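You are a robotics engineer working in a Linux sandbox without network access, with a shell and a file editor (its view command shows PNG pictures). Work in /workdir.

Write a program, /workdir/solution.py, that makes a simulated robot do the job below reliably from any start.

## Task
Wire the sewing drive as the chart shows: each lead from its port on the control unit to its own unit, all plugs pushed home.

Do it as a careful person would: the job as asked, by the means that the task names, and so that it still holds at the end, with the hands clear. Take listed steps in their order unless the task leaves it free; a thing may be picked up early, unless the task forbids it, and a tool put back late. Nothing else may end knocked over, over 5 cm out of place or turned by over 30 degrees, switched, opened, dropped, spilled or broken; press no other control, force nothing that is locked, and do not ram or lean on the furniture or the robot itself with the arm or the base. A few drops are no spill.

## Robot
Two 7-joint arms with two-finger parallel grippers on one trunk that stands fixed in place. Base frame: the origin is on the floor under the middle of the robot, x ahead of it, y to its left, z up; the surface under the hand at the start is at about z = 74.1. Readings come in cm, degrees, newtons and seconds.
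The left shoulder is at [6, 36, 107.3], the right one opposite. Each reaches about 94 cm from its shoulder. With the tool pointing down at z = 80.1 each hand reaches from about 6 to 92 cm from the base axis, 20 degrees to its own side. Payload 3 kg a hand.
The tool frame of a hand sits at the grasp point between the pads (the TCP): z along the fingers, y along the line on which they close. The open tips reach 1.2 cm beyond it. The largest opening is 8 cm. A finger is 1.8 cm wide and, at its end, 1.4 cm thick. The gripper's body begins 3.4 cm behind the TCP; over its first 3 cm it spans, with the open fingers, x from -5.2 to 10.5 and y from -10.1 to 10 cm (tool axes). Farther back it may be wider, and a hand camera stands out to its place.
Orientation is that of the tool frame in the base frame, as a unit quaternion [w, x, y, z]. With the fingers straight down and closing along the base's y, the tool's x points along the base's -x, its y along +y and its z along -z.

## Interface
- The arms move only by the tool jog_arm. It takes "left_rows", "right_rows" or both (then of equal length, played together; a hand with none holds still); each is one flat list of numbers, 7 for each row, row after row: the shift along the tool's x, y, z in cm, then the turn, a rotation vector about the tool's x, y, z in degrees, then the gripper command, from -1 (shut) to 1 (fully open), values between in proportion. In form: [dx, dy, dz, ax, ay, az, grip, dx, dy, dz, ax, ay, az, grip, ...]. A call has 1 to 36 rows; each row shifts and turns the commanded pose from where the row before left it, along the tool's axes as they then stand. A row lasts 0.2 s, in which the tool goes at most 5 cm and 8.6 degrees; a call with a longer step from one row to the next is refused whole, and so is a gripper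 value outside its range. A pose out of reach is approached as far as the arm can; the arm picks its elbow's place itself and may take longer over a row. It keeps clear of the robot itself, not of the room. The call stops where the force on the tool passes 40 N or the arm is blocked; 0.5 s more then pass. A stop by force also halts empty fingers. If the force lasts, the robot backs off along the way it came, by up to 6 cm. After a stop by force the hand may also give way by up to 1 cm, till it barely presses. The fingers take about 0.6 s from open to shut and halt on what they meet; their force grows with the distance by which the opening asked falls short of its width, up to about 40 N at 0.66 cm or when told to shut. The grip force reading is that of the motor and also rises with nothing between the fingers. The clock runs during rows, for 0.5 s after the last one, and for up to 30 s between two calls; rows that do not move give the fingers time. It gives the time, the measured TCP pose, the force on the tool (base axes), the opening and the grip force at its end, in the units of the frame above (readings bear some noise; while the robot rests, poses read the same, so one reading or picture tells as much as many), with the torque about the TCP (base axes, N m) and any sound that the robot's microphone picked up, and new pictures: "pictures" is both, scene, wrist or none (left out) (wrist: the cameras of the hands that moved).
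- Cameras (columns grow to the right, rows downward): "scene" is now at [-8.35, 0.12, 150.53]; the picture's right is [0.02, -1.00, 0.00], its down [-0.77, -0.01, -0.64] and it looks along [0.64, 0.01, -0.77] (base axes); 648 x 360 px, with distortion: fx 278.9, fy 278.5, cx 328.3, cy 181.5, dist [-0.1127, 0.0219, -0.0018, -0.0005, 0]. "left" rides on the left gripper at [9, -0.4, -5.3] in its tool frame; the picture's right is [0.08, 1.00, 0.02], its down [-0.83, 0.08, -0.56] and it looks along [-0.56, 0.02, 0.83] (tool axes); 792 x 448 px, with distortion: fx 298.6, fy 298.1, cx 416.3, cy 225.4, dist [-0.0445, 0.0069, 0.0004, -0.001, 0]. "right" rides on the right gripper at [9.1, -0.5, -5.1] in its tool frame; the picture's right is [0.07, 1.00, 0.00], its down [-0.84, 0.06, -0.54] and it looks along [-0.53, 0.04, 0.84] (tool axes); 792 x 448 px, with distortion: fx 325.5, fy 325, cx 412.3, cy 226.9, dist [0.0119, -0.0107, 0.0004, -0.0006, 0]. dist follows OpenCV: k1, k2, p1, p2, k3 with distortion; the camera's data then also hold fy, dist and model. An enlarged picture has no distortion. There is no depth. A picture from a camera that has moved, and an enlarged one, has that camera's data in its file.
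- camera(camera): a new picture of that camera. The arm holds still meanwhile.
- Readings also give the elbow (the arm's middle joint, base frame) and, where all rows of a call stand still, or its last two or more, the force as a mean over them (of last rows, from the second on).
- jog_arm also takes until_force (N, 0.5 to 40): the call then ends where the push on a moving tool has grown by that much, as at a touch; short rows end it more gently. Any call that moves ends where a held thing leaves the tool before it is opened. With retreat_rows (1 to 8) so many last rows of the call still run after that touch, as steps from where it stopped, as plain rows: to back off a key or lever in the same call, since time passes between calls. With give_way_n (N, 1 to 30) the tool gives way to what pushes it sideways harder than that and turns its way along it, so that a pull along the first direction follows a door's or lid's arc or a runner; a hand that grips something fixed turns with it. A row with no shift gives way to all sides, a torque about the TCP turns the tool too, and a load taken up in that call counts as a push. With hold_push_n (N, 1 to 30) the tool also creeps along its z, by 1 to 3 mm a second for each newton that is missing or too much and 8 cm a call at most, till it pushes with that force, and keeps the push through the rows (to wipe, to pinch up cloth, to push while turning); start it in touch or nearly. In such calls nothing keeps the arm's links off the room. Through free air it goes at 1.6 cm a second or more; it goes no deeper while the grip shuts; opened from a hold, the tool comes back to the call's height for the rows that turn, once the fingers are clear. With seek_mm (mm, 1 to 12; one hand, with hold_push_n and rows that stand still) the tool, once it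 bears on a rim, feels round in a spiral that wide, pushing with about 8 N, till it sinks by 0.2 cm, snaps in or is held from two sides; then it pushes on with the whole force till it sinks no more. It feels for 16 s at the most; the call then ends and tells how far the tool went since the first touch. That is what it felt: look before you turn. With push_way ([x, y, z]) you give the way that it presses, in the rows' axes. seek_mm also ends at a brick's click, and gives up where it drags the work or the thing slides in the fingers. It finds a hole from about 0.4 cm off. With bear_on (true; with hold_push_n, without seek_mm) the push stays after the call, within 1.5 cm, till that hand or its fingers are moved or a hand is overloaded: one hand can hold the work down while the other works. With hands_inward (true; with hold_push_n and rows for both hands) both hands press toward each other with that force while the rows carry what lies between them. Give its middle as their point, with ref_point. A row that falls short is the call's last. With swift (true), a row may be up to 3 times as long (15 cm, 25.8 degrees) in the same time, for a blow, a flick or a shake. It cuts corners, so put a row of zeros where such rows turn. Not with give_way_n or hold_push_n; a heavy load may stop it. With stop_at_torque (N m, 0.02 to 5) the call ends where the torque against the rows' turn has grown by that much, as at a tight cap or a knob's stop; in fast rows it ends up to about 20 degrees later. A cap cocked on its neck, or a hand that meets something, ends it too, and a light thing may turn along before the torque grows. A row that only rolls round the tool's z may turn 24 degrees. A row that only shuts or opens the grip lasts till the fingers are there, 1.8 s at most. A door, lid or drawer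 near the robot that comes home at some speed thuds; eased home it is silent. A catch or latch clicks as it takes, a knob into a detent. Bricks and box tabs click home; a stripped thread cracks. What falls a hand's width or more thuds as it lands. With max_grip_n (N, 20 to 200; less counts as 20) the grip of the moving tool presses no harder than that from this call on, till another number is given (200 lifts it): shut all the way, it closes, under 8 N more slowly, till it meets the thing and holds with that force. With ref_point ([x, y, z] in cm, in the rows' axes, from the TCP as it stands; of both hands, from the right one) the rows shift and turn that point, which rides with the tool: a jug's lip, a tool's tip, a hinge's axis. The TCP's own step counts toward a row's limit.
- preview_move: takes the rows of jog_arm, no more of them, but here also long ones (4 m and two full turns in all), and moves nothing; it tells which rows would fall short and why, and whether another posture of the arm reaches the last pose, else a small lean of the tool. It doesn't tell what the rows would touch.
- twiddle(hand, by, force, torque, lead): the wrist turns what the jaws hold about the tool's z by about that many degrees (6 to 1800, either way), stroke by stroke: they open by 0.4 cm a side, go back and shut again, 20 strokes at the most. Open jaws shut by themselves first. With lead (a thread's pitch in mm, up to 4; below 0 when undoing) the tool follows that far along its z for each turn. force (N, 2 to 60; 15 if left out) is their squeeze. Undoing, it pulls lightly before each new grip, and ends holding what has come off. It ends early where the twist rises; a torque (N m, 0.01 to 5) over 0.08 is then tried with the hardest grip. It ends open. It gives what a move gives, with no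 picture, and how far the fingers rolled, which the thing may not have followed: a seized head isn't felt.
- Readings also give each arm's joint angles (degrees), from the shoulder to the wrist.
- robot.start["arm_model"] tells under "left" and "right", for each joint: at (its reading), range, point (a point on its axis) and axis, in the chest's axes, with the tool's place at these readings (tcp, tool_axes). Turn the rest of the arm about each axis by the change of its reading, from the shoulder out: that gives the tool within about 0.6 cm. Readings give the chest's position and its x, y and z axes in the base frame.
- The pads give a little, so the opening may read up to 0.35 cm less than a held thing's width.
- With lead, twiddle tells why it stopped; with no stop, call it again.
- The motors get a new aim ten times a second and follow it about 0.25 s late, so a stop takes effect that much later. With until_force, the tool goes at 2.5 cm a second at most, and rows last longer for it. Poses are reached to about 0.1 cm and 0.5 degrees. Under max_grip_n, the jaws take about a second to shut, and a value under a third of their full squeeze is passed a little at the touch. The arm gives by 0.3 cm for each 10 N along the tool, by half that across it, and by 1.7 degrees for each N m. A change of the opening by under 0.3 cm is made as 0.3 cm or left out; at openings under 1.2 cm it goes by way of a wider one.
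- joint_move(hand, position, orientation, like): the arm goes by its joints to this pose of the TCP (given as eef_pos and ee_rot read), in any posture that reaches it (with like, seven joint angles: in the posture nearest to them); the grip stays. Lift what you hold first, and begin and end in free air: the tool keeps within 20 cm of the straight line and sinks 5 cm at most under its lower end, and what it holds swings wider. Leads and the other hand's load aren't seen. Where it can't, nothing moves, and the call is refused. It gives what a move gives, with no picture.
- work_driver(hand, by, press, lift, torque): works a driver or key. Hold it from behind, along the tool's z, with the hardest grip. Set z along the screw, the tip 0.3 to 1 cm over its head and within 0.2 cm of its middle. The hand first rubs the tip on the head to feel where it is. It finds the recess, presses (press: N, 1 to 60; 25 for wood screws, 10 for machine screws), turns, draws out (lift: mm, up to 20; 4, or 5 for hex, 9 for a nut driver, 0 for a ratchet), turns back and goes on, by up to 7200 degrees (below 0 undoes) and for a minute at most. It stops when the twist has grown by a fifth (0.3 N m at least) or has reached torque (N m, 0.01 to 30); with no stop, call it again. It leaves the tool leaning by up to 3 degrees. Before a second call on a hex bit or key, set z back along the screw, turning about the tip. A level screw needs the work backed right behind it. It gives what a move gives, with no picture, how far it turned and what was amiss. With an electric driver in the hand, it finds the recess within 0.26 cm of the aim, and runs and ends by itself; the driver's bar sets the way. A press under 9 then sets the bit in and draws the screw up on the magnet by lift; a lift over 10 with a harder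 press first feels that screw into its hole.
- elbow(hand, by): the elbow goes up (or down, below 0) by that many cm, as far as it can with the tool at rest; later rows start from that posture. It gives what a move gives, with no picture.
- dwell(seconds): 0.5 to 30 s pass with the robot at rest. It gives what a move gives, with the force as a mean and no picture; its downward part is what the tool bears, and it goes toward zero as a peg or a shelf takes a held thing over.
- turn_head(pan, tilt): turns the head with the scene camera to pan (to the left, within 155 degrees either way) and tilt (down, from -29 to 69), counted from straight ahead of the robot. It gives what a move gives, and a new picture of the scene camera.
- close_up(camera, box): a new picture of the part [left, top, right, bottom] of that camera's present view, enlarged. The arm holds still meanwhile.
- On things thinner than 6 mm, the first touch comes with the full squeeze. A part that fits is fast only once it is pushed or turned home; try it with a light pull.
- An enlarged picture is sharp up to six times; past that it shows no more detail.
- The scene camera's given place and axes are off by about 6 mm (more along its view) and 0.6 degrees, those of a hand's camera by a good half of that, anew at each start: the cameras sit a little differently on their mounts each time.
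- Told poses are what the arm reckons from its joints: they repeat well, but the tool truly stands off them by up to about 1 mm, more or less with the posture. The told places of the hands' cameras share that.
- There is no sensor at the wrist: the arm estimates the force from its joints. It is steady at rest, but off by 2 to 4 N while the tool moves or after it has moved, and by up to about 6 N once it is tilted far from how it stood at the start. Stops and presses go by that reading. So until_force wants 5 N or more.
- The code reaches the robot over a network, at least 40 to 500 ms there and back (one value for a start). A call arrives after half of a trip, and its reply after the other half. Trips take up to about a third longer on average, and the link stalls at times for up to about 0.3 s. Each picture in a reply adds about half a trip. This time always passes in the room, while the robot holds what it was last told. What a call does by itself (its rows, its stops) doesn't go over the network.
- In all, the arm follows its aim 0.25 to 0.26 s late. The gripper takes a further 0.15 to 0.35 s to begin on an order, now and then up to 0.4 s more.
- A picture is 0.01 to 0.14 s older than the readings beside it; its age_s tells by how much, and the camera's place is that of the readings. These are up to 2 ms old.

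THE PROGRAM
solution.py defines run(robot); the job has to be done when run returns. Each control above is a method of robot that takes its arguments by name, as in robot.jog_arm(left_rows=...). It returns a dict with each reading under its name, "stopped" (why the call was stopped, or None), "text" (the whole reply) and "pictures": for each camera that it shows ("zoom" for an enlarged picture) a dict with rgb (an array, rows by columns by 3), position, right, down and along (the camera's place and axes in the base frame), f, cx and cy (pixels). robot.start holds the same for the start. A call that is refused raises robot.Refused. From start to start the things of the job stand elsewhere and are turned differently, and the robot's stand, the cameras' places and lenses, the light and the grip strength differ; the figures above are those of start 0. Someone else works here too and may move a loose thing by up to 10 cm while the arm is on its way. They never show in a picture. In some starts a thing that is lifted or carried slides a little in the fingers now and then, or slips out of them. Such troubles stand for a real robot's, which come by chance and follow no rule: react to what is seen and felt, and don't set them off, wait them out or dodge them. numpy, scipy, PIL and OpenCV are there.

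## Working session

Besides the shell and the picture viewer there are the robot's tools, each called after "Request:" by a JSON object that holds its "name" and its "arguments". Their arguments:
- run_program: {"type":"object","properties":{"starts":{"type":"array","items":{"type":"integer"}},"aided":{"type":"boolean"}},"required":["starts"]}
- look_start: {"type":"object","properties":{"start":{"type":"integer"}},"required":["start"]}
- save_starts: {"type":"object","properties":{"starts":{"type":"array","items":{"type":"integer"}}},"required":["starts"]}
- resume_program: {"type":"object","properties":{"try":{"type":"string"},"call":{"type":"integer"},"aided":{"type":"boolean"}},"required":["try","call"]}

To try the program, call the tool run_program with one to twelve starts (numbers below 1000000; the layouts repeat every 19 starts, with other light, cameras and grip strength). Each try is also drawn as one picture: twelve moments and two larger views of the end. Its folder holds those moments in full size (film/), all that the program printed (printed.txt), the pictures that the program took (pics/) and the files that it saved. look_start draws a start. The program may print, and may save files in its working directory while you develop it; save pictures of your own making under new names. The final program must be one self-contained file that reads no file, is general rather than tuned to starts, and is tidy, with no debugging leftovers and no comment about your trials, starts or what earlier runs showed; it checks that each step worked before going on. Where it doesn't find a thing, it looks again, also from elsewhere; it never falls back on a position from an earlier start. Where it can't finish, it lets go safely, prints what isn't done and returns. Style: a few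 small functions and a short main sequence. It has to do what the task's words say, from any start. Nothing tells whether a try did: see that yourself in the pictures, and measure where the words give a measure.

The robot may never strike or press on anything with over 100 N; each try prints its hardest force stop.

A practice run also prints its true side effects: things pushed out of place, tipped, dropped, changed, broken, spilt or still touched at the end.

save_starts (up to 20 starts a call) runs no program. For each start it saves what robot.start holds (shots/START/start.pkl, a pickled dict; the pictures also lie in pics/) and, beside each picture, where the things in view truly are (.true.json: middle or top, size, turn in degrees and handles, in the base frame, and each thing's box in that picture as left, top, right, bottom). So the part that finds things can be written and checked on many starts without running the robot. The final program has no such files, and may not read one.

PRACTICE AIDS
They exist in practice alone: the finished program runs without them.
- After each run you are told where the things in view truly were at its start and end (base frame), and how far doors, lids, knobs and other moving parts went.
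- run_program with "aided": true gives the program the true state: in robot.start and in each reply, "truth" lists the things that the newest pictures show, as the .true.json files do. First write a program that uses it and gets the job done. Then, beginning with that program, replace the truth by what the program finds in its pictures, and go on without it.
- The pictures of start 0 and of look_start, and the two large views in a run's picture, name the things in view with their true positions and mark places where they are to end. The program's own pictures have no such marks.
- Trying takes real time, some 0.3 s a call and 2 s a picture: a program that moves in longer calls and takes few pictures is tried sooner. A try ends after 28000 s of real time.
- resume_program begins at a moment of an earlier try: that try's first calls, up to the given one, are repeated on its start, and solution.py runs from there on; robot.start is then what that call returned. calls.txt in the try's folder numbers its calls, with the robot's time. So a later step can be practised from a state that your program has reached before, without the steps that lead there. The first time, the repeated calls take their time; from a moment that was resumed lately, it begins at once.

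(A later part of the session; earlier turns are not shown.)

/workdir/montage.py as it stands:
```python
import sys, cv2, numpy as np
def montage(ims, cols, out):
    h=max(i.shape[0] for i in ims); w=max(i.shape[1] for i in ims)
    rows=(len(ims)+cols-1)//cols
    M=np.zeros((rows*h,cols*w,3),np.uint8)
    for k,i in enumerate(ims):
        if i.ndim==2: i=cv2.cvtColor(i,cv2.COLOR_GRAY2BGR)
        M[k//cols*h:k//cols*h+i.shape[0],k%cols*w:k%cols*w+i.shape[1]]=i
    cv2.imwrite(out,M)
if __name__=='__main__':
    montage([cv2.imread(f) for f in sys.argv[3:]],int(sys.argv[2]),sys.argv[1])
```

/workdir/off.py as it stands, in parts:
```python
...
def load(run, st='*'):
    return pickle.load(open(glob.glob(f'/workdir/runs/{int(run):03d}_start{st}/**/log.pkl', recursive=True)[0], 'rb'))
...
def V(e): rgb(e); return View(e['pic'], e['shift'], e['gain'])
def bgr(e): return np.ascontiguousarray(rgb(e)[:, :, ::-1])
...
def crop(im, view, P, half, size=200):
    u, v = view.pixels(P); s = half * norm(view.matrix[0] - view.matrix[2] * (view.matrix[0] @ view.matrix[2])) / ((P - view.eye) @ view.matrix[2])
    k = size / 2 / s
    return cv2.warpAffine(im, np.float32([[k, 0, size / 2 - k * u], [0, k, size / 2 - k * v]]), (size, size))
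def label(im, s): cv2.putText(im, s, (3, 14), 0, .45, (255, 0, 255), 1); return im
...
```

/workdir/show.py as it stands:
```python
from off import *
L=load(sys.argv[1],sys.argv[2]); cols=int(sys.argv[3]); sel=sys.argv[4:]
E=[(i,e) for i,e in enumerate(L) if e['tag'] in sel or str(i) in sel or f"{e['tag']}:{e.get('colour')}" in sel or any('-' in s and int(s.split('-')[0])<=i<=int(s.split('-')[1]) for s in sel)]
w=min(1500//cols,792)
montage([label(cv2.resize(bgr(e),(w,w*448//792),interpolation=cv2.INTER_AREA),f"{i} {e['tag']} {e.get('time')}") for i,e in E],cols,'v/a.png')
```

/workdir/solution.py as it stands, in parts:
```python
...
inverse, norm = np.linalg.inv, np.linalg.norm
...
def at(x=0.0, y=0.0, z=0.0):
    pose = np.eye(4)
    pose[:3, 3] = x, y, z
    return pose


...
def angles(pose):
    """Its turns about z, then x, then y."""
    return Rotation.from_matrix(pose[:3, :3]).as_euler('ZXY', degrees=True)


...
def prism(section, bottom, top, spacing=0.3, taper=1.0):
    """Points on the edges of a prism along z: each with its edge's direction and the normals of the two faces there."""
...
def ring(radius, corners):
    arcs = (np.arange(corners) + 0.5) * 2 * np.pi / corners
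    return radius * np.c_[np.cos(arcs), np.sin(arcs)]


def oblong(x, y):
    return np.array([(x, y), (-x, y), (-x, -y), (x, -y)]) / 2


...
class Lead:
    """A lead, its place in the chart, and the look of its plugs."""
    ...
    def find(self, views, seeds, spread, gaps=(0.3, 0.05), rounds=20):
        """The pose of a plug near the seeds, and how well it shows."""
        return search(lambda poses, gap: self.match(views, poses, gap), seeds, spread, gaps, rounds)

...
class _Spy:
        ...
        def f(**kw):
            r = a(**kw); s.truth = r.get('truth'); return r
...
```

```bash
cd /workdir && cat runs/021*/notes.txt | grep -v '  [5-9]\.. socket' | cut -c1-200 | head -90
```

```text
   7.3 ['red', 'green', 'yellow', 'blue', 'white'] 1.0914842956627366 [52.18258825  1.1583191  74.40875936]
  13.5 survey yellow [([42.3, 24.1, 75.4], 0.52), ([33.9, 16.9, 75.2], 0.5)]
  13.5 survey green [([36.6, -12.3, 75.2], 0.5), ([40.9, -12.6, 75.0], 0.47)]
  13.5 survey blue [([51.9, 25.5, 75.1], 0.5), ([44.3, 21.4, 75.1], 0.49)]
  13.5 survey red [([43.4, -19.9, 75.1], 0.57), ([48.4, -16.2, 75.5], 0.57)]
  13.5 survey white [([34.7, -21.8, 75.3], 0.81), ([38.6, -21.0, 75.3], 0.79)]
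  13.5 choices [(0.1, np.float64(3.1)), (0.01, np.float64(3.1))]
  29.8 close [([42.33, 24.07, 75.43], -1.0), ([33.86, 16.94, 75.24], 0.44)]
  29.8 choices [(12.1, np.float64(3.1)), (1.48, np.float64(3.1))]
  35.3 down 0.04 3.055523302626652 [ 0. -0. -1.]
  36.5 picked 1.83
  67.9 far 0.71 [ 0.1 -0.7  0.4] [176.   3.  -3.]
  69.8 near [0.7  0.62 0.61 0.7 ] [174.   2.  -3.] #14 true [ 0.08 -0.05 -0.29] tilt 4/3 yaw -1
  69.8    joints [40, -29, -13, 107, -6, 101, -85] [32, 25, 25, 112, -72, 16, 43]
  74.5 before #15 true [ 0.13 -0.14 -0.28] tilt 4/3 yaw 0
  74.5    joints [39, 37, 24, 96, -69, 29, 44]
  76.8 held [0.59 0.59 0.59 0.55 0.55] 1.92 [-0.14 -0.06 -0.24] [ 2. -1. -0.] #16 true [ 0.14 -0.   -0.09] tilt 21/21 yaw -3
 115.7 far 0.55 [ 1.4 -0.5  2. ] [147.  45. -42.]
 117.5 near [0.56 0.54 0.54 0.56] [152.  43. -46.] #20 true [-0.11  0.07 -0.01] tilt 59/57 yaw -3
 117.5    joints [35, 25, 25, 110, -67, 18, 39] [-99, 53, 136, 112, -36, 109, -72]
 122.0 before #21 true [-1.11 -0.46  1.72] tilt 59/57 yaw -6
 122.0    joints [23, 47, 46, 89, -36, 38, -5]
 124.8 SETBACK the fingers missed the hanging yellow plug [] 
 124.8    joints [23, 46, 46, 90, -36, 37, -5] [-99, 53, 136, 112, -36, 109, -72]
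 152.4 far 0.42 [ 1.9 -0.4  2. ] [ 95. -53.   4.]
 154.2 near [0.37 0.38 0.4  0.41] [-116.   84.   26.] #25 true [-0.   -0.43  0.07] tilt 85/55 yaw 84
 154.2    joints [34, 26, 26, 109, -67, 19, 39] [-99, 53, 136, 111, -36, 109, -73]
 178.4 far 0.5 [-0.2 -1.6  1.7] [155. -30. -45.]
 180.1 near [0.56 0.71 0.71 0.53] [-97. -38.  36.] #28 true [ 0.09 -0.1  -0.05] tilt 51/50 yaw -3
 180.1    joints [39, 22, 21, 114, -68, 16, 42] [-120, 50, 149, 120, -24, 104, -15]
 185.8 SETBACK the hanging plug faces the wrong way [] 
 185.8    joints [11, -31, -11, 159, -7, 51, 4] [-120, 50, 149, 120, -24, 104, -15]
 210.7 far 0.61 [ 1.2 -0.5  1.8] [142.  42. -33.]
 212.6 near [0.61 0.61 0.57 0.6 ] [143.  41. -34.] #32 true [-0.1   0.06 -0.11] tilt 51/50 yaw -0
 212.6    joints [34, 25, 26, 111, -69, 18, 41] [-98, 54, 136, 112, -36, 109, -72]
 236.6 far 0.66 [2.2 0.6 1.5] [-178.   40.  -35.]
 238.4 near [0.55 0.57 0.56 0.57] [ -3. -40.  29.] #35 true [-0.51 -0.3  -0.36] tilt 48/50 yaw 3
 238.4    joints [38, 26, 21, 109, -66, 17, 39] [-84, 57, 132, 106, -43, 113, -103]
 244.1 before #36 true [ 2.08 -0.39  1.29] tilt 48/50 yaw -5
 244.1    joints [26, 47, 42, 87, -29, 36, 3]
 247.1 SETBACK the fingers missed the hanging yellow plug [] 
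 247.1    joints [26, 47, 42, 88, -29, 36, 3] [-84, 57, 132, 106, -43, 113, -103]
 275.0 far 0.48 [ 2.2 -0.5  1.9] [81. 46. 12.]
 277.7 near [0.61 0.61 0.61 0.54] [145.  43. -39.] #40 true [-0.05  0.09 -0.21] tilt 55/54 yaw 2
 277.7    joints [35, 26, 26, 109, -68, 19, 40] [-97, 55, 136, 111, -37, 110, -72]
 303.0 far 0.57 [2.8 0.8 1.3] [53.  9. 47.]
 304.9 near [0.45 0.42 0.41 0.43] [65. 22. 47.] #43 true [-0.41  0.8  -0.59] tilt 50/54 yaw -63
 304.9    joints [38, 27, 21, 107, -65, 17, 37] [-84, 58, 133, 107, -43, 113, -100]
 311.3 SETBACK the hanging plug faces the wrong way [] 
 311.3    joints [6, -31, -6, 160, -4, 52, 2] [-84, 58, 133, 107, -43, 113, -100]
 333.9 far 0.43 [ 1.8 -0.6  1.6] [ 96. -57.   5.]
 335.7 near [0.41 0.41 0.35 0.41] [ 45. -83. -44.] #47 true [-0.1   0.34  0.36] tilt 85/54 yaw -78
 335.7    joints [36, 26, 25, 109, -68, 19, 40] [-96, 55, 136, 111, -37, 110, -71]
 359.3 far 0.63 [ 0.6 -1.4  1.5] [ 95.  39. -32.]
 361.1 near [0.6  0.6  0.49 0.61] [-81. -39.  34.] #50 true [ 0.09 -0.   -0.08] tilt 50/49 yaw -2
 361.1    joints [40, 23, 20, 112, -67, 16, 42] [-112, 53, 144, 118, -29, 107, -30]
 366.7 SETBACK the hanging plug faces the wrong way [] 
 366.7    joints [11, -32, -12, 159, -8, 52, 5] [-112, 53, 144, 118, -29, 107, -30]
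 390.2 far 0.58 [ 1.7 -0.6  1.7] [ 6. -2. 49.]
 392.0 near [0.57 0.57 0.63 0.63] [141.  41. -32.] #54 true [-0.02  0.11 -0.17] tilt 50/49 yaw 2
 392.0    joints [35, 25, 25, 110, -68, 18, 40] [-95, 56, 136, 111, -38, 111, -70]
 415.3 far 0.64 [1.4 0.5 1.5] [61. 16. 47.]
 417.1 near [0.61 0.61 0.67 0.67] [-174.   36.  -35.] #57 true [ 0.1   0.14 -0.18] tilt 49/49 yaw -4
 417.1    joints [38, 25, 21, 110, -65, 16, 38] [-81, 59, 132, 106, -44, 115, -103]
 421.8 before #58 true [-2.06  0.22  1.42] tilt 49/47 yaw -14
 421.8    joints [30, 42, 36, 90, -33, 34, 16]
 425.1 SETBACK the fingers missed the hanging yellow plug [] 
 425.1    joints [30, 42, 36, 90, -33, 34, 16] [-81, 59, 132, 106, -44, 115, -103]
 457.1 survey yellow [([32.7, -28.3, 74.9], 0.42), ([40.8, -29.0, 75.6], 0.42)]
 457.1 survey green [([36.7, -12.7, 75.2], 0.51), ([40.8, -12.7, 75.3], 0.47)]
 457.1 survey blue [([44.7, 21.3, 75.2], 0.59), ([51.8, 25.5, 75.1], 0.52)]
 457.1 survey red [([48.5, -16.1, 75.3], 0.57), ([43.4, -19.7, 75.3], 0.55)]
 457.1 survey white [([34.6, -21.8, 75.5], 0.81), ([38.6, -21.1, 75.5], 0.79)]
 457.1 choices [(0.08, np.float64(3.1)), (0.78, 1.6)]
 471.9 close [([36.86, -12.23, 75.14], 0.42), ([41.02, -12.23, 74.72], 0.42)]
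 471.9 choices [(1.73, np.float64(3.1)), (1.07, np.float64(3.1))]
 478.3 down 0.33 3.055523302626652 [-0.02  0.26 -0.97]
 479.6 picked 1.86
 512.2 far 0.66 [ 0.6  0.  -0. ] [-1. -0. -2.]
 514.0 near [0.68 0.68 0.55 0.7 ] [180.   0.   3.] #71 true [ 0.1   0.08 -0.03] tilt 3/2 yaw 1
 514.0    joints [35, 26, 24, 111, -73, 17, 44] [9, -24, -7, 102, -3, 102, -109]
 518.3 before #72 true [ 0.1   0.08 -0.03] tilt 3/2 yaw 1
 518.3    joints [39, 38, 22, 98, -78, 16, 46]
 520.2 held [0.38 0.39 0.39 0.35 0.33] 1.92 [-0.25  0.01 -0.07] [-8.  0. -3.] #73 true [-0.01  0.02 -0.06] tilt 20/19 yaw 9
 558.5 far 0.49 [ 1.4  0.3 -0.8] [ 5.  1. -6.]
 560.2 near [0.3  0.27 0.3  0.3 ] [ 10.   3. -41.] #77 true [-0.07 -0.52  0.13] tilt 41/3 yaw 7
 560.2    joints [-96, 53, 135, 111, -37, 109, -73] [35, 28, 24, 109, -74, 18, 45]
 565.2 before #78 true [-0.08 -0.41  0.  ] tilt 41/3 yaw 7
 565.2    joints [12, 57, 53, 91, -151, 10, 85]
 566.9 held [0.29 0.23 0.26 0.27 0.25] 1.89 [ 1.36 -0.    0.31] [  2.   0. -60.] #79 true [-0.83  0.14  0.8 ] tilt 84/17 yaw 0
```

```bash
cd /workdir && grep -E 'picked|down|near|push|held|seated|real|socket' runs/021*/notes.txt | awk '$1>560 || $2=="real"' | sed 's/near \[[^]]*\]/near/' | cut -c1-150 | head -60; python - <<'E'
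from off import *
L=load(21,17)
print([(i,e['tag']) for i,e in enumerate(L) if e['tag'].startswith('s_')][:40])
E
python show.py 21 17 3 17 18 20 22 74 75 77 79 11
```

```text
 560.2 near [ 10.   3. -41.] #77 true [-0.07 -0.52  0.13] tilt 41/3 yaw 7
 566.9 held [0.29 0.23 0.26 0.27 0.25] 1.89 [ 1.36 -0.    0.31] [  2.   0. -60.] #79 true [-0.83  0.14  0.8 ] tilt 84/17 yaw 0
 611.8 near [23.  1. -3.] #83 true [-0.66  0.31  0.05] tilt 3/4 yaw -7
 618.1 held [0.34 0.45 0.44 0.44 0.44] 1.92 [-0.93 -0.06 -0.03] [ 0. -1.  3.] #85 true [ 0.1   0.07 -0.08] tilt 20/20 yaw -1
 628.0 socket 0.84 [-0.31  0.01  0.04] 0.5
 628.0 held [0.42 0.44 0.44 0.42 0.42] 1.92 [-0.54  0.   -0.14] [ 2. -0.  3.] #88 true [ 0.26 -0.09 -0.1 ] tilt 3/2 yaw -1
 632.7 push 10 [-0.01  0.    1.21] [0.0, 0.7, 0.5] None
 633.7 held [0.43 0.43 0.43 0.4  0.43] 1.92 [-0.5   0.07 -0.12] [ 2. -0.  3.] #90 true [ 0.23 -0.08 -0.07] tilt 1/1 yaw -2
 637.9 push 10 [ 0.02 -0.02  1.35] [-1.5, 0.7, 0.5] None
 639.1 held [0.45 0.43 0.42 0.45 0.41] 1.92 [-0.54  0.01 -0.12] [ 1. -1.  3.] #92 true [ 0.23 -0.08 -0.08] tilt 0/1 yaw -1
 644.2 push 10 [ 0.09 -0.05  0.53] [-0.8, 0.5, 1.1] None
 646.1 push 20 [ 0.08 -0.07  0.2 ] [-3.2, 2.1, 1.6] None
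 648.7 push 30 [ 0.06 -0.02 -0.01] [-0.2, 0.5, 0.4] snap
 652.0 seated #94 true [ 0.33 -0.06 -0.12] tilt 0/1 yaw -1
 662.3 socket 0.83 [ 0.06 -0.11  0.13] 1.1
 662.3 held [0.52 0.52 0.52 0.52 0.52] 1.92 [-0.98 -0.04  0.04] [2. 0. 6.] #97 true [ 0.11 -0.   -0.15] tilt 6/3 yaw -2
 668.8 push 10 [-0.03  0.02  1.19] [-2.7, -0.2, 2.7] None
 669.8 held [0.47 0.54 0.54 0.54 0.44] 1.92 [-1.04 -0.02 -0.04] [2. 0. 3.] #99 true [ 0.17  0.02 -0.13] tilt 2/3 yaw -2
 674.1 push 10 [-0.05  0.05  1.23] [-2.1, 0.2, -0.4] None
 675.3 held [0.46 0.46 0.51 0.51 0.43] 1.92 [-1.1  -0.03 -0.03] [ 2. -0.  4.] #101 true [ 0.24  0.01 -0.13] tilt 1/0 yaw -1
 680.8 push 10 [0.06 0.03 0.31] [-2.4, -1.6, 0.4] None
 683.0 push 20 [ 0.08  0.04 -0.09] [0.1, -1.1, 0.3] snap
 686.3 seated #103 true [ 0.29  0.1  -0.2 ] tilt 0/0 yaw -2
 724.3 down 0.03 3.055523302626652 [-0. -0. -1.]
 725.6 picked 1.83
 757.9 near [23. -1.  1.] #114 true [-0.22  0.14 -0.08] tilt 1/2 yaw 7
 764.2 held [0.41 0.51 0.52 0.47 0.43] 1.92 [-0.37 -0.03 -0.01] [ 2. -0.  6.] #116 true [ 0.1  -0.02 -0.08] tilt 21/20 yaw -3
 804.3 near [146.  44. -18.] #120 true [ 0.06  0.16 -0.12] tilt 47/48 yaw -2
 830.8 near [-175.   42.  -17.] #123 true [ 0.02  0.14 -0.18] tilt 45/48 yaw -7
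 868.9 near [141.  49. -17.] #128 true [-0.11  0.12 -0.14] tilt 51/52 yaw 6
 895.2 near [-171.   47.  -19.] #131 true [-0.06  0.15 -0.18] tilt 50/52 yaw -3
 931.3 near [139.  46. -14.] #136 true [ 0.02  0.24 -0.2 ] tilt 48/47 yaw 5
 957.2 near [-173.   44.  -21.] #139 true [-0.09  0.06 -0.19] tilt 48/47 yaw -2
 993.8 near [-26. -47.  27.] #144 true [-0.1  -0.14 -0.23] tilt 52/51 yaw -7
1033.3 near [139.  48. -15.] #149 true [-0.03  0.1  -0.17] tilt 50/51 yaw 8
1060.2 near [163. -39.  63.] #152 true [-0.18 -0.14 -0.09] tilt 69/51 yaw 25
1068.0 held [0.16 0.1  0.09 0.09 0.17] 4.29 [ 0.26 -0.03 -0.71] [-12.  -8.  68.] #154 true [0.13 0.59 0.47] tilt 62/52 yaw 18
1128.9 down 0.06 2.618929584361558 [ 0.  0. -1.]
1130.2 picked 1.35
1165.0 near [71. -2.  0.] #167 true [-0.12  0.03  0.18] tilt 2/1 yaw -57
1171.1 held [0.3  0.41 0.41 0.41 0.41] 1.47 [-0.21  0.06 -0.05] [ 0. -0. 15.] #169 true [0.01 0.02 0.13] tilt 22/19 yaw 9
1212.8 near [-163.    4.  -63.] #173 true [-0.14 -0.05  0.22] tilt 63/62 yaw 45
1218.9 held [0.26 0.2  0.14 0.34 0.36] 1.35 [ 0.53 -0.02 -0.13] [-3. -6. 56.] #175 true [-0.43 -0.   -0.12] tilt 74/64 yaw 64
1266.2 near [37.  2. 43.] #179 true [-0.16 -0.06  0.03] tilt 43/45 yaw 16
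1304.2 near [-105.  -30.  -31.] #184 true [ 0.15 -0.14 -0.02] tilt 42/45 yaw -22
1341.5 near [-106.  -29.  -31.] #189 true [ 0.12 -0.08  0.06] tilt 42/45 yaw -23
1378.0 near [37.  3. 44.] #194 true [-0.19 -0.04 -0.02] tilt 44/45 yaw 16
1438.6 down 0.15 1.6 [ 0.  0. -1.]
1439.7 picked 0.63
1474.0 near [-149.    3.   -6.] #208 true [-0.1   0.15  0.08] tilt 6/8 yaw -63
1479.6 held [0.26 0.2  0.18 0.19 0.28] 1.38 [ 1.13  0.09 -0.8 ] [ 1.  5. 78.] #210 true [-1.    0.03 -0.8 ] tilt 82/18 yaw -35
1523.7 near [142. -78.  46.] #214 true [ 4.14 -8.58  0.84] tilt 82/45 yaw -85
1566.2 near [ 69. -27.  -0.] #219 true [3.55 1.25 7.69] tilt 27/44 yaw -12
1595.7 near [ 64. -17.  -2.] #223 true [3.04 3.04 7.49] tilt 17/44 yaw -5
1625.7 near [-131.   20.    7.] #227 true [-2.22 -3.32  7.85] tilt 21/44 yaw 10
1654.9 near [-173.   10.   81.] #231 true [-5.41 -3.92 -1.66] tilt 81/44 yaw 52
1697.7 near [ 60. -17. -11.] #236 true [3.7  3.12 9.54] tilt 20/44 yaw -1
1728.5 real 2612 cpu 147
[(17, 's_set_down'), (22, 's_wire'), (29, 's_wire'), (37, 's_wire'), (44, 's_wire'), (51, 's_wire'), (59, 's_wire'), (60, 's_set_down'), (61, 's_wire'), (74, 's_set_down'), (80, 's_set_down'), (104, 's_wire'), (117, 's_set_down'), (125, 's_wire'), (133, 's_wire'), (141, 's_wire'), (146, 's_wire'), (155, 's_set_down'), (156, 's_set_down'), (157, 's_wire'), (170, 's_set_down'), (176, 's_set_down'), (181, 's_wire'), (186, 's_wire'), (191, 's_wire'), (196, 's_wire'), (197, 's_set_down'), (198, 's_wire'), (211, 's_set_down'), (216, 's_wire'), (220, 's_wire'), (224, 's_wire'), (228, 's_wire'), (233, 's_wire'), (237, 's_wire'), (238, 's_set_down'), (239, 's_wire')]
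```

View /workdir/v/a.png

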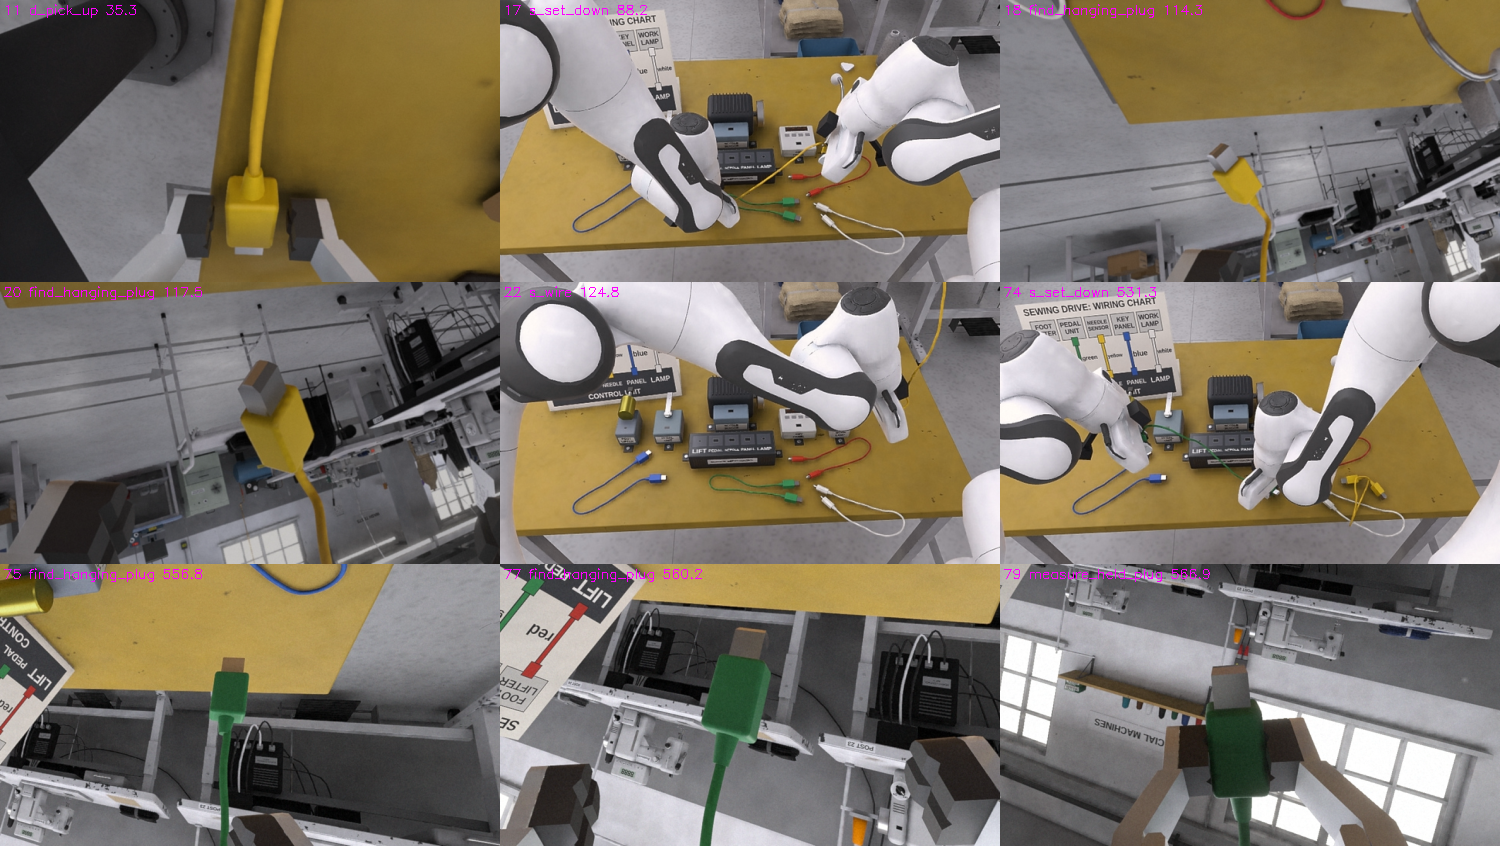

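```bash
cd /workdir
python - <<'E'
from off import *
L=load(21,17)
for a,c in ((12,'yellow'),(69,'green'),(75,'green'),(81,'green'),(112,'blue'),(165,'red'),(206,'white')):
    P=np.array([min([t for t in L[i]['truth'] if t['name'].startswith(c)],key=lambda t:t['centre'][2])['centre'] for i in range(a,a+5)])
    print(a,c,(P-P[0]).round(1).tolist()[1:])
ims=[]
for i in (16,73,79,85,88,97,116,169,175,210,167,208,89,93,94,103):
    e=L[i]; v=V(e); ims.append(label(crop(bgr(e),v,e['place'][:3,3],3.3,250),str(i)))
montage(ims,6,'v/a.png')
E
```

```text
12 yellow [[0.0, 0.0, 0.0], [-0.1, 0.0, -0.1], [-0.2, 0.0, -0.1], [0.0, 0.0, -0.1]]
69 green [[0.0, 0.0, 0.0], [0.0, 0.0, 0.0], [0.0, 0.0, 0.0], [0.1, 0.2, -0.1]]
75 green [[0.2, 1.4, -0.1], [0.8, 0.8, 0.0], [0.7, 0.9, -0.1], [0.1, 1.3, 0.0]]
81 green [[-0.3, 0.0, 0.0], [-0.3, -0.2, 0.1], [-0.2, -0.2, 0.0], [-0.1, -0.3, -0.1]]
112 blue [[0.0, 0.0, 0.0], [0.0, 0.0, 0.0], [0.0, 0.0, 0.0], [0.2, -0.1, 0.0]]
165 red [[0.0, 0.0, 0.0], [0.0, 0.0, 0.0], [0.0, 0.0, 0.0], [0.1, 0.1, -0.1]]
206 white [[0.1, -0.3, 0.0], [0.1, -0.3, 0.0], [0.1, -0.3, 0.0], [0.2, -0.3, -0.1]]
```

View /workdir/v/a.png

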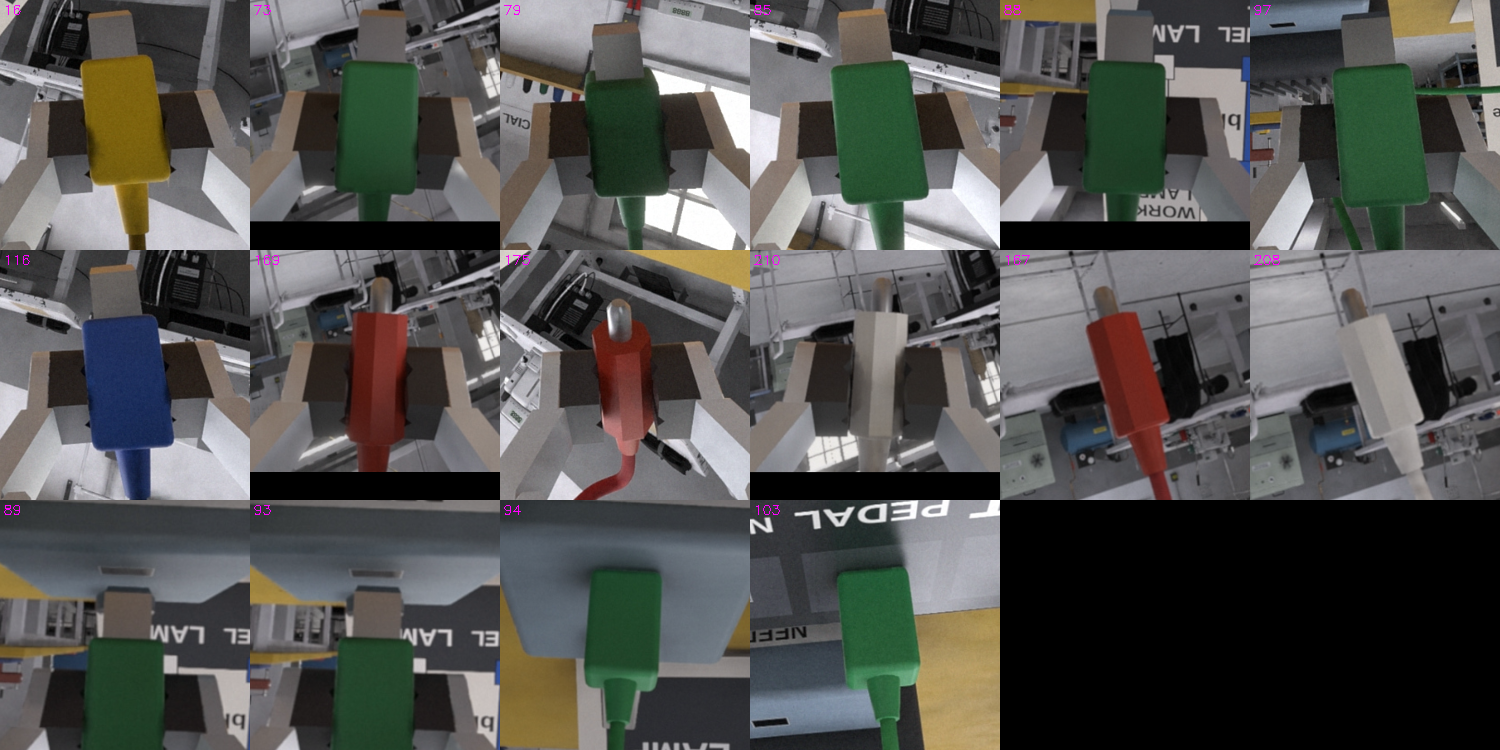

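```bash
cd /workdir; stat -c '%y %n' runs/010_start*/log.pkl runs/020*/log.pkl runs/020*/solution.py| cut -c12-19,41-62 | tr '\n' ' '; cat > t_dim.py <<'E'
from off import *
from scipy.optimize import minimize
SL={'red':0,'green':1,'yellow':2,'blue':3,'white':4}
def build(c,k,p):
    ld=Lead(c,SL[c],k)
    if ld.is_round: r,h,nr,nl,sr,tp,sl=p; body,nose=ring(r,8),ring(nr,8)
    else: t,w,h,nt,nw,nl,sr,tp,sl=p; body,nose=oblong(t,w),oblong(nt,nw)
    sleeve=np.vstack([prism(ring(sr,8),h,h+sl,.4,taper=tp),prism(ring(.19,4),h+sl,3.8)]); metal=prism(nose,-h-nl,-h)
    pa=np.vstack([prism(body,-h,h),sleeve[sleeve[:,1,2]>0]]); ld.shape=np.vstack([pa,metal[metal[:,0,2]<-h-.01]])*np.float32(k); ld.painted=np.arange(len(ld.shape))<len(pa); return ld
D=[]
for run,st,k,idx in ((21,17,1.091,(16,73,85,88,97,116)),(19,17,1.091,None),(20,0,1.0,None)):
    L=load(run,st)
    for i in idx or [i for i,e in enumerate(L) if e['tag']=='held']:
        e=L[i]; H=e['place']; t=min(e['truth'],key=lambda t:norm(t['centre']-H[:3,3])); D.append((V(e),H,t,k))
def ev(p):
    o=[]
    for v,H,t,k in D:
        ld=build(t['name'].split()[0],k,p); P,s=max((ld.find([v],at(*(t['centre']-H[:3,3]))@H,(.2,.1,.1,3,5,4),(.12,.025)) for _ in range(2)),key=lambda f:f[1])
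        o.append([s,*H[:3,:3].T@(t['centre']-P[:3,3]),angles(inverse(H)@P)[2]])
    o=np.array(o); print(p,o.mean(0).round(3),o.std(0).round(2))
b=[1.25,1.72,1.325,.8,1.15,1.2,.39,.65,1.0]; ev(b)
for j,ds in ((0,(-.15,.15)),(1,(-.03,.03)),(2,(-.025,.025)),(3,(-.15,.1)),(4,(-.04,.04)),(5,(-.08,-.04,.04)),(6,(-.03,.03)),(7,(-.07,.07))):
    for d in ds: q=list(b); q[j]=round(q[j]+d,3); ev(q)
E
python t_dim.py
```

```text
19:01:11/010_start0/log.pkl 19:01:51/010_start1/log.pkl 19:01:30/010_start10/log.pkl 19:01:32/010_start11/log.pkl 19:01:30/010_start2/log.pkl 19:01:17/010_start3/log.pkl 19:01:48/010_start4/log.pkl 19:01:30/010_start5/log.pkl 19:01:48/010_start6/log.pkl 19:01:12/010_start7/log.pkl 19:01:12/010_start8/log.pkl 19:01:49/010_start9/log.pkl 19:49:39/020_start0/log.pkl 19:53:00/020_start17/log.pkl 19:47:52/020_start0/solution.p 19:47:51/020_start17/solution. [1.25, 1.72, 1.325, 0.8, 1.15, 1.2, 0.39, 0.65, 1.0] [ 0.482 -0.065 -0.011 -0.099  3.734] [0.07 0.1  0.04 0.04 2.57]
[1.1, 1.72, 1.325, 0.8, 1.15, 1.2, 0.39, 0.65, 1.0] [ 0.493  0.035  0.005 -0.109  3.16 ] [0.08 0.12 0.04 0.05 2.49]
[1.4, 1.72, 1.325, 0.8, 1.15, 1.2, 0.39, 0.65, 1.0] [ 0.478 -0.125 -0.018 -0.106  2.766] [0.07 0.12 0.04 0.04 2.81]
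[1.25, 1.69, 1.325, 0.8, 1.15, 1.2, 0.39, 0.65, 1.0] [ 0.481 -0.001 -0.002 -0.091  4.002] [0.07 0.09 0.05 0.05 2.94]
[1.25, 1.75, 1.325, 0.8, 1.15, 1.2, 0.39, 0.65, 1.0] [ 0.477 -0.176 -0.012 -0.129  1.881] [0.08 0.11 0.05 0.06 4.07]
[1.25, 1.72, 1.3, 0.8, 1.15, 1.2, 0.39, 0.65, 1.0] [ 0.475  0.047 -0.005 -0.1    2.966] [0.07 0.12 0.04 0.03 3.31]
[1.25, 1.72, 1.35, 0.8, 1.15, 1.2, 0.39, 0.65, 1.0] [ 0.473 -0.205 -0.002 -0.122  2.038] [0.07 0.07 0.05 0.05 3.56]
[1.25, 1.72, 1.325, 0.65, 1.15, 1.2, 0.39, 0.65, 1.0] [ 0.482 -0.113 -0.007 -0.118  1.842] [0.07 0.09 0.05 0.05 2.51]
[1.25, 1.72, 1.325, 0.9, 1.15, 1.2, 0.39, 0.65, 1.0] [ 0.488 -0.089 -0.008 -0.112  2.175] [0.07 0.1  0.04 0.04 3.94]
[1.25, 1.72, 1.325, 0.8, 1.11, 1.2, 0.39, 0.65, 1.0] [ 0.479 -0.071 -0.008 -0.104  4.135] [0.07 0.11 0.05 0.04 2.87]
[1.25, 1.72, 1.325, 0.8, 1.19, 1.2, 0.39, 0.65, 1.0] [ 0.477 -0.082 -0.008 -0.109  3.17 ] [0.07 0.09 0.05 0.05 4.18]
[1.25, 1.72, 1.325, 0.8, 1.15, 1.12, 0.39, 0.65, 1.0] [ 0.478 -0.076 -0.009 -0.095  4.556] [0.07 0.08 0.04 0.05 1.38]
[1.25, 1.72, 1.325, 0.8, 1.15, 1.16, 0.39, 0.65, 1.0] [ 0.479 -0.108 -0.004 -0.119  2.272] [0.08 0.08 0.04 0.06 2.3 ]
[1.25, 1.72, 1.325, 0.8, 1.15, 1.24, 0.39, 0.65, 1.0] [ 0.496 -0.087 -0.01  -0.103  3.619] [0.07 0.1  0.04 0.05 3.2 ]
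[1.25, 1.72, 1.325, 0.8, 1.15, 1.2, 0.36, 0.65, 1.0] [ 0.476 -0.086 -0.008 -0.12   1.442] [0.07 0.06 0.05 0.05 3.9 ]
[1.25, 1.72, 1.325, 0.8, 1.15, 1.2, 0.42, 0.65, 1.0] [ 0.483 -0.074  0.002 -0.098  4.763] [0.07 0.1  0.05 0.04 2.49]
[1.25, 1.72, 1.325, 0.8, 1.15, 1.2, 0.39, 0.58, 1.0] [ 0.477 -0.057 -0.013 -0.099  4.421] [0.08 0.09 0.05 0.03 3.2 ]
[1.25, 1.72, 1.325, 0.8, 1.15, 1.2, 0.39, 0.72, 1.0] [ 0.478 -0.086 -0.001 -0.105  3.11 ] [0.07 0.08 0.05 0.04 2.67]
```

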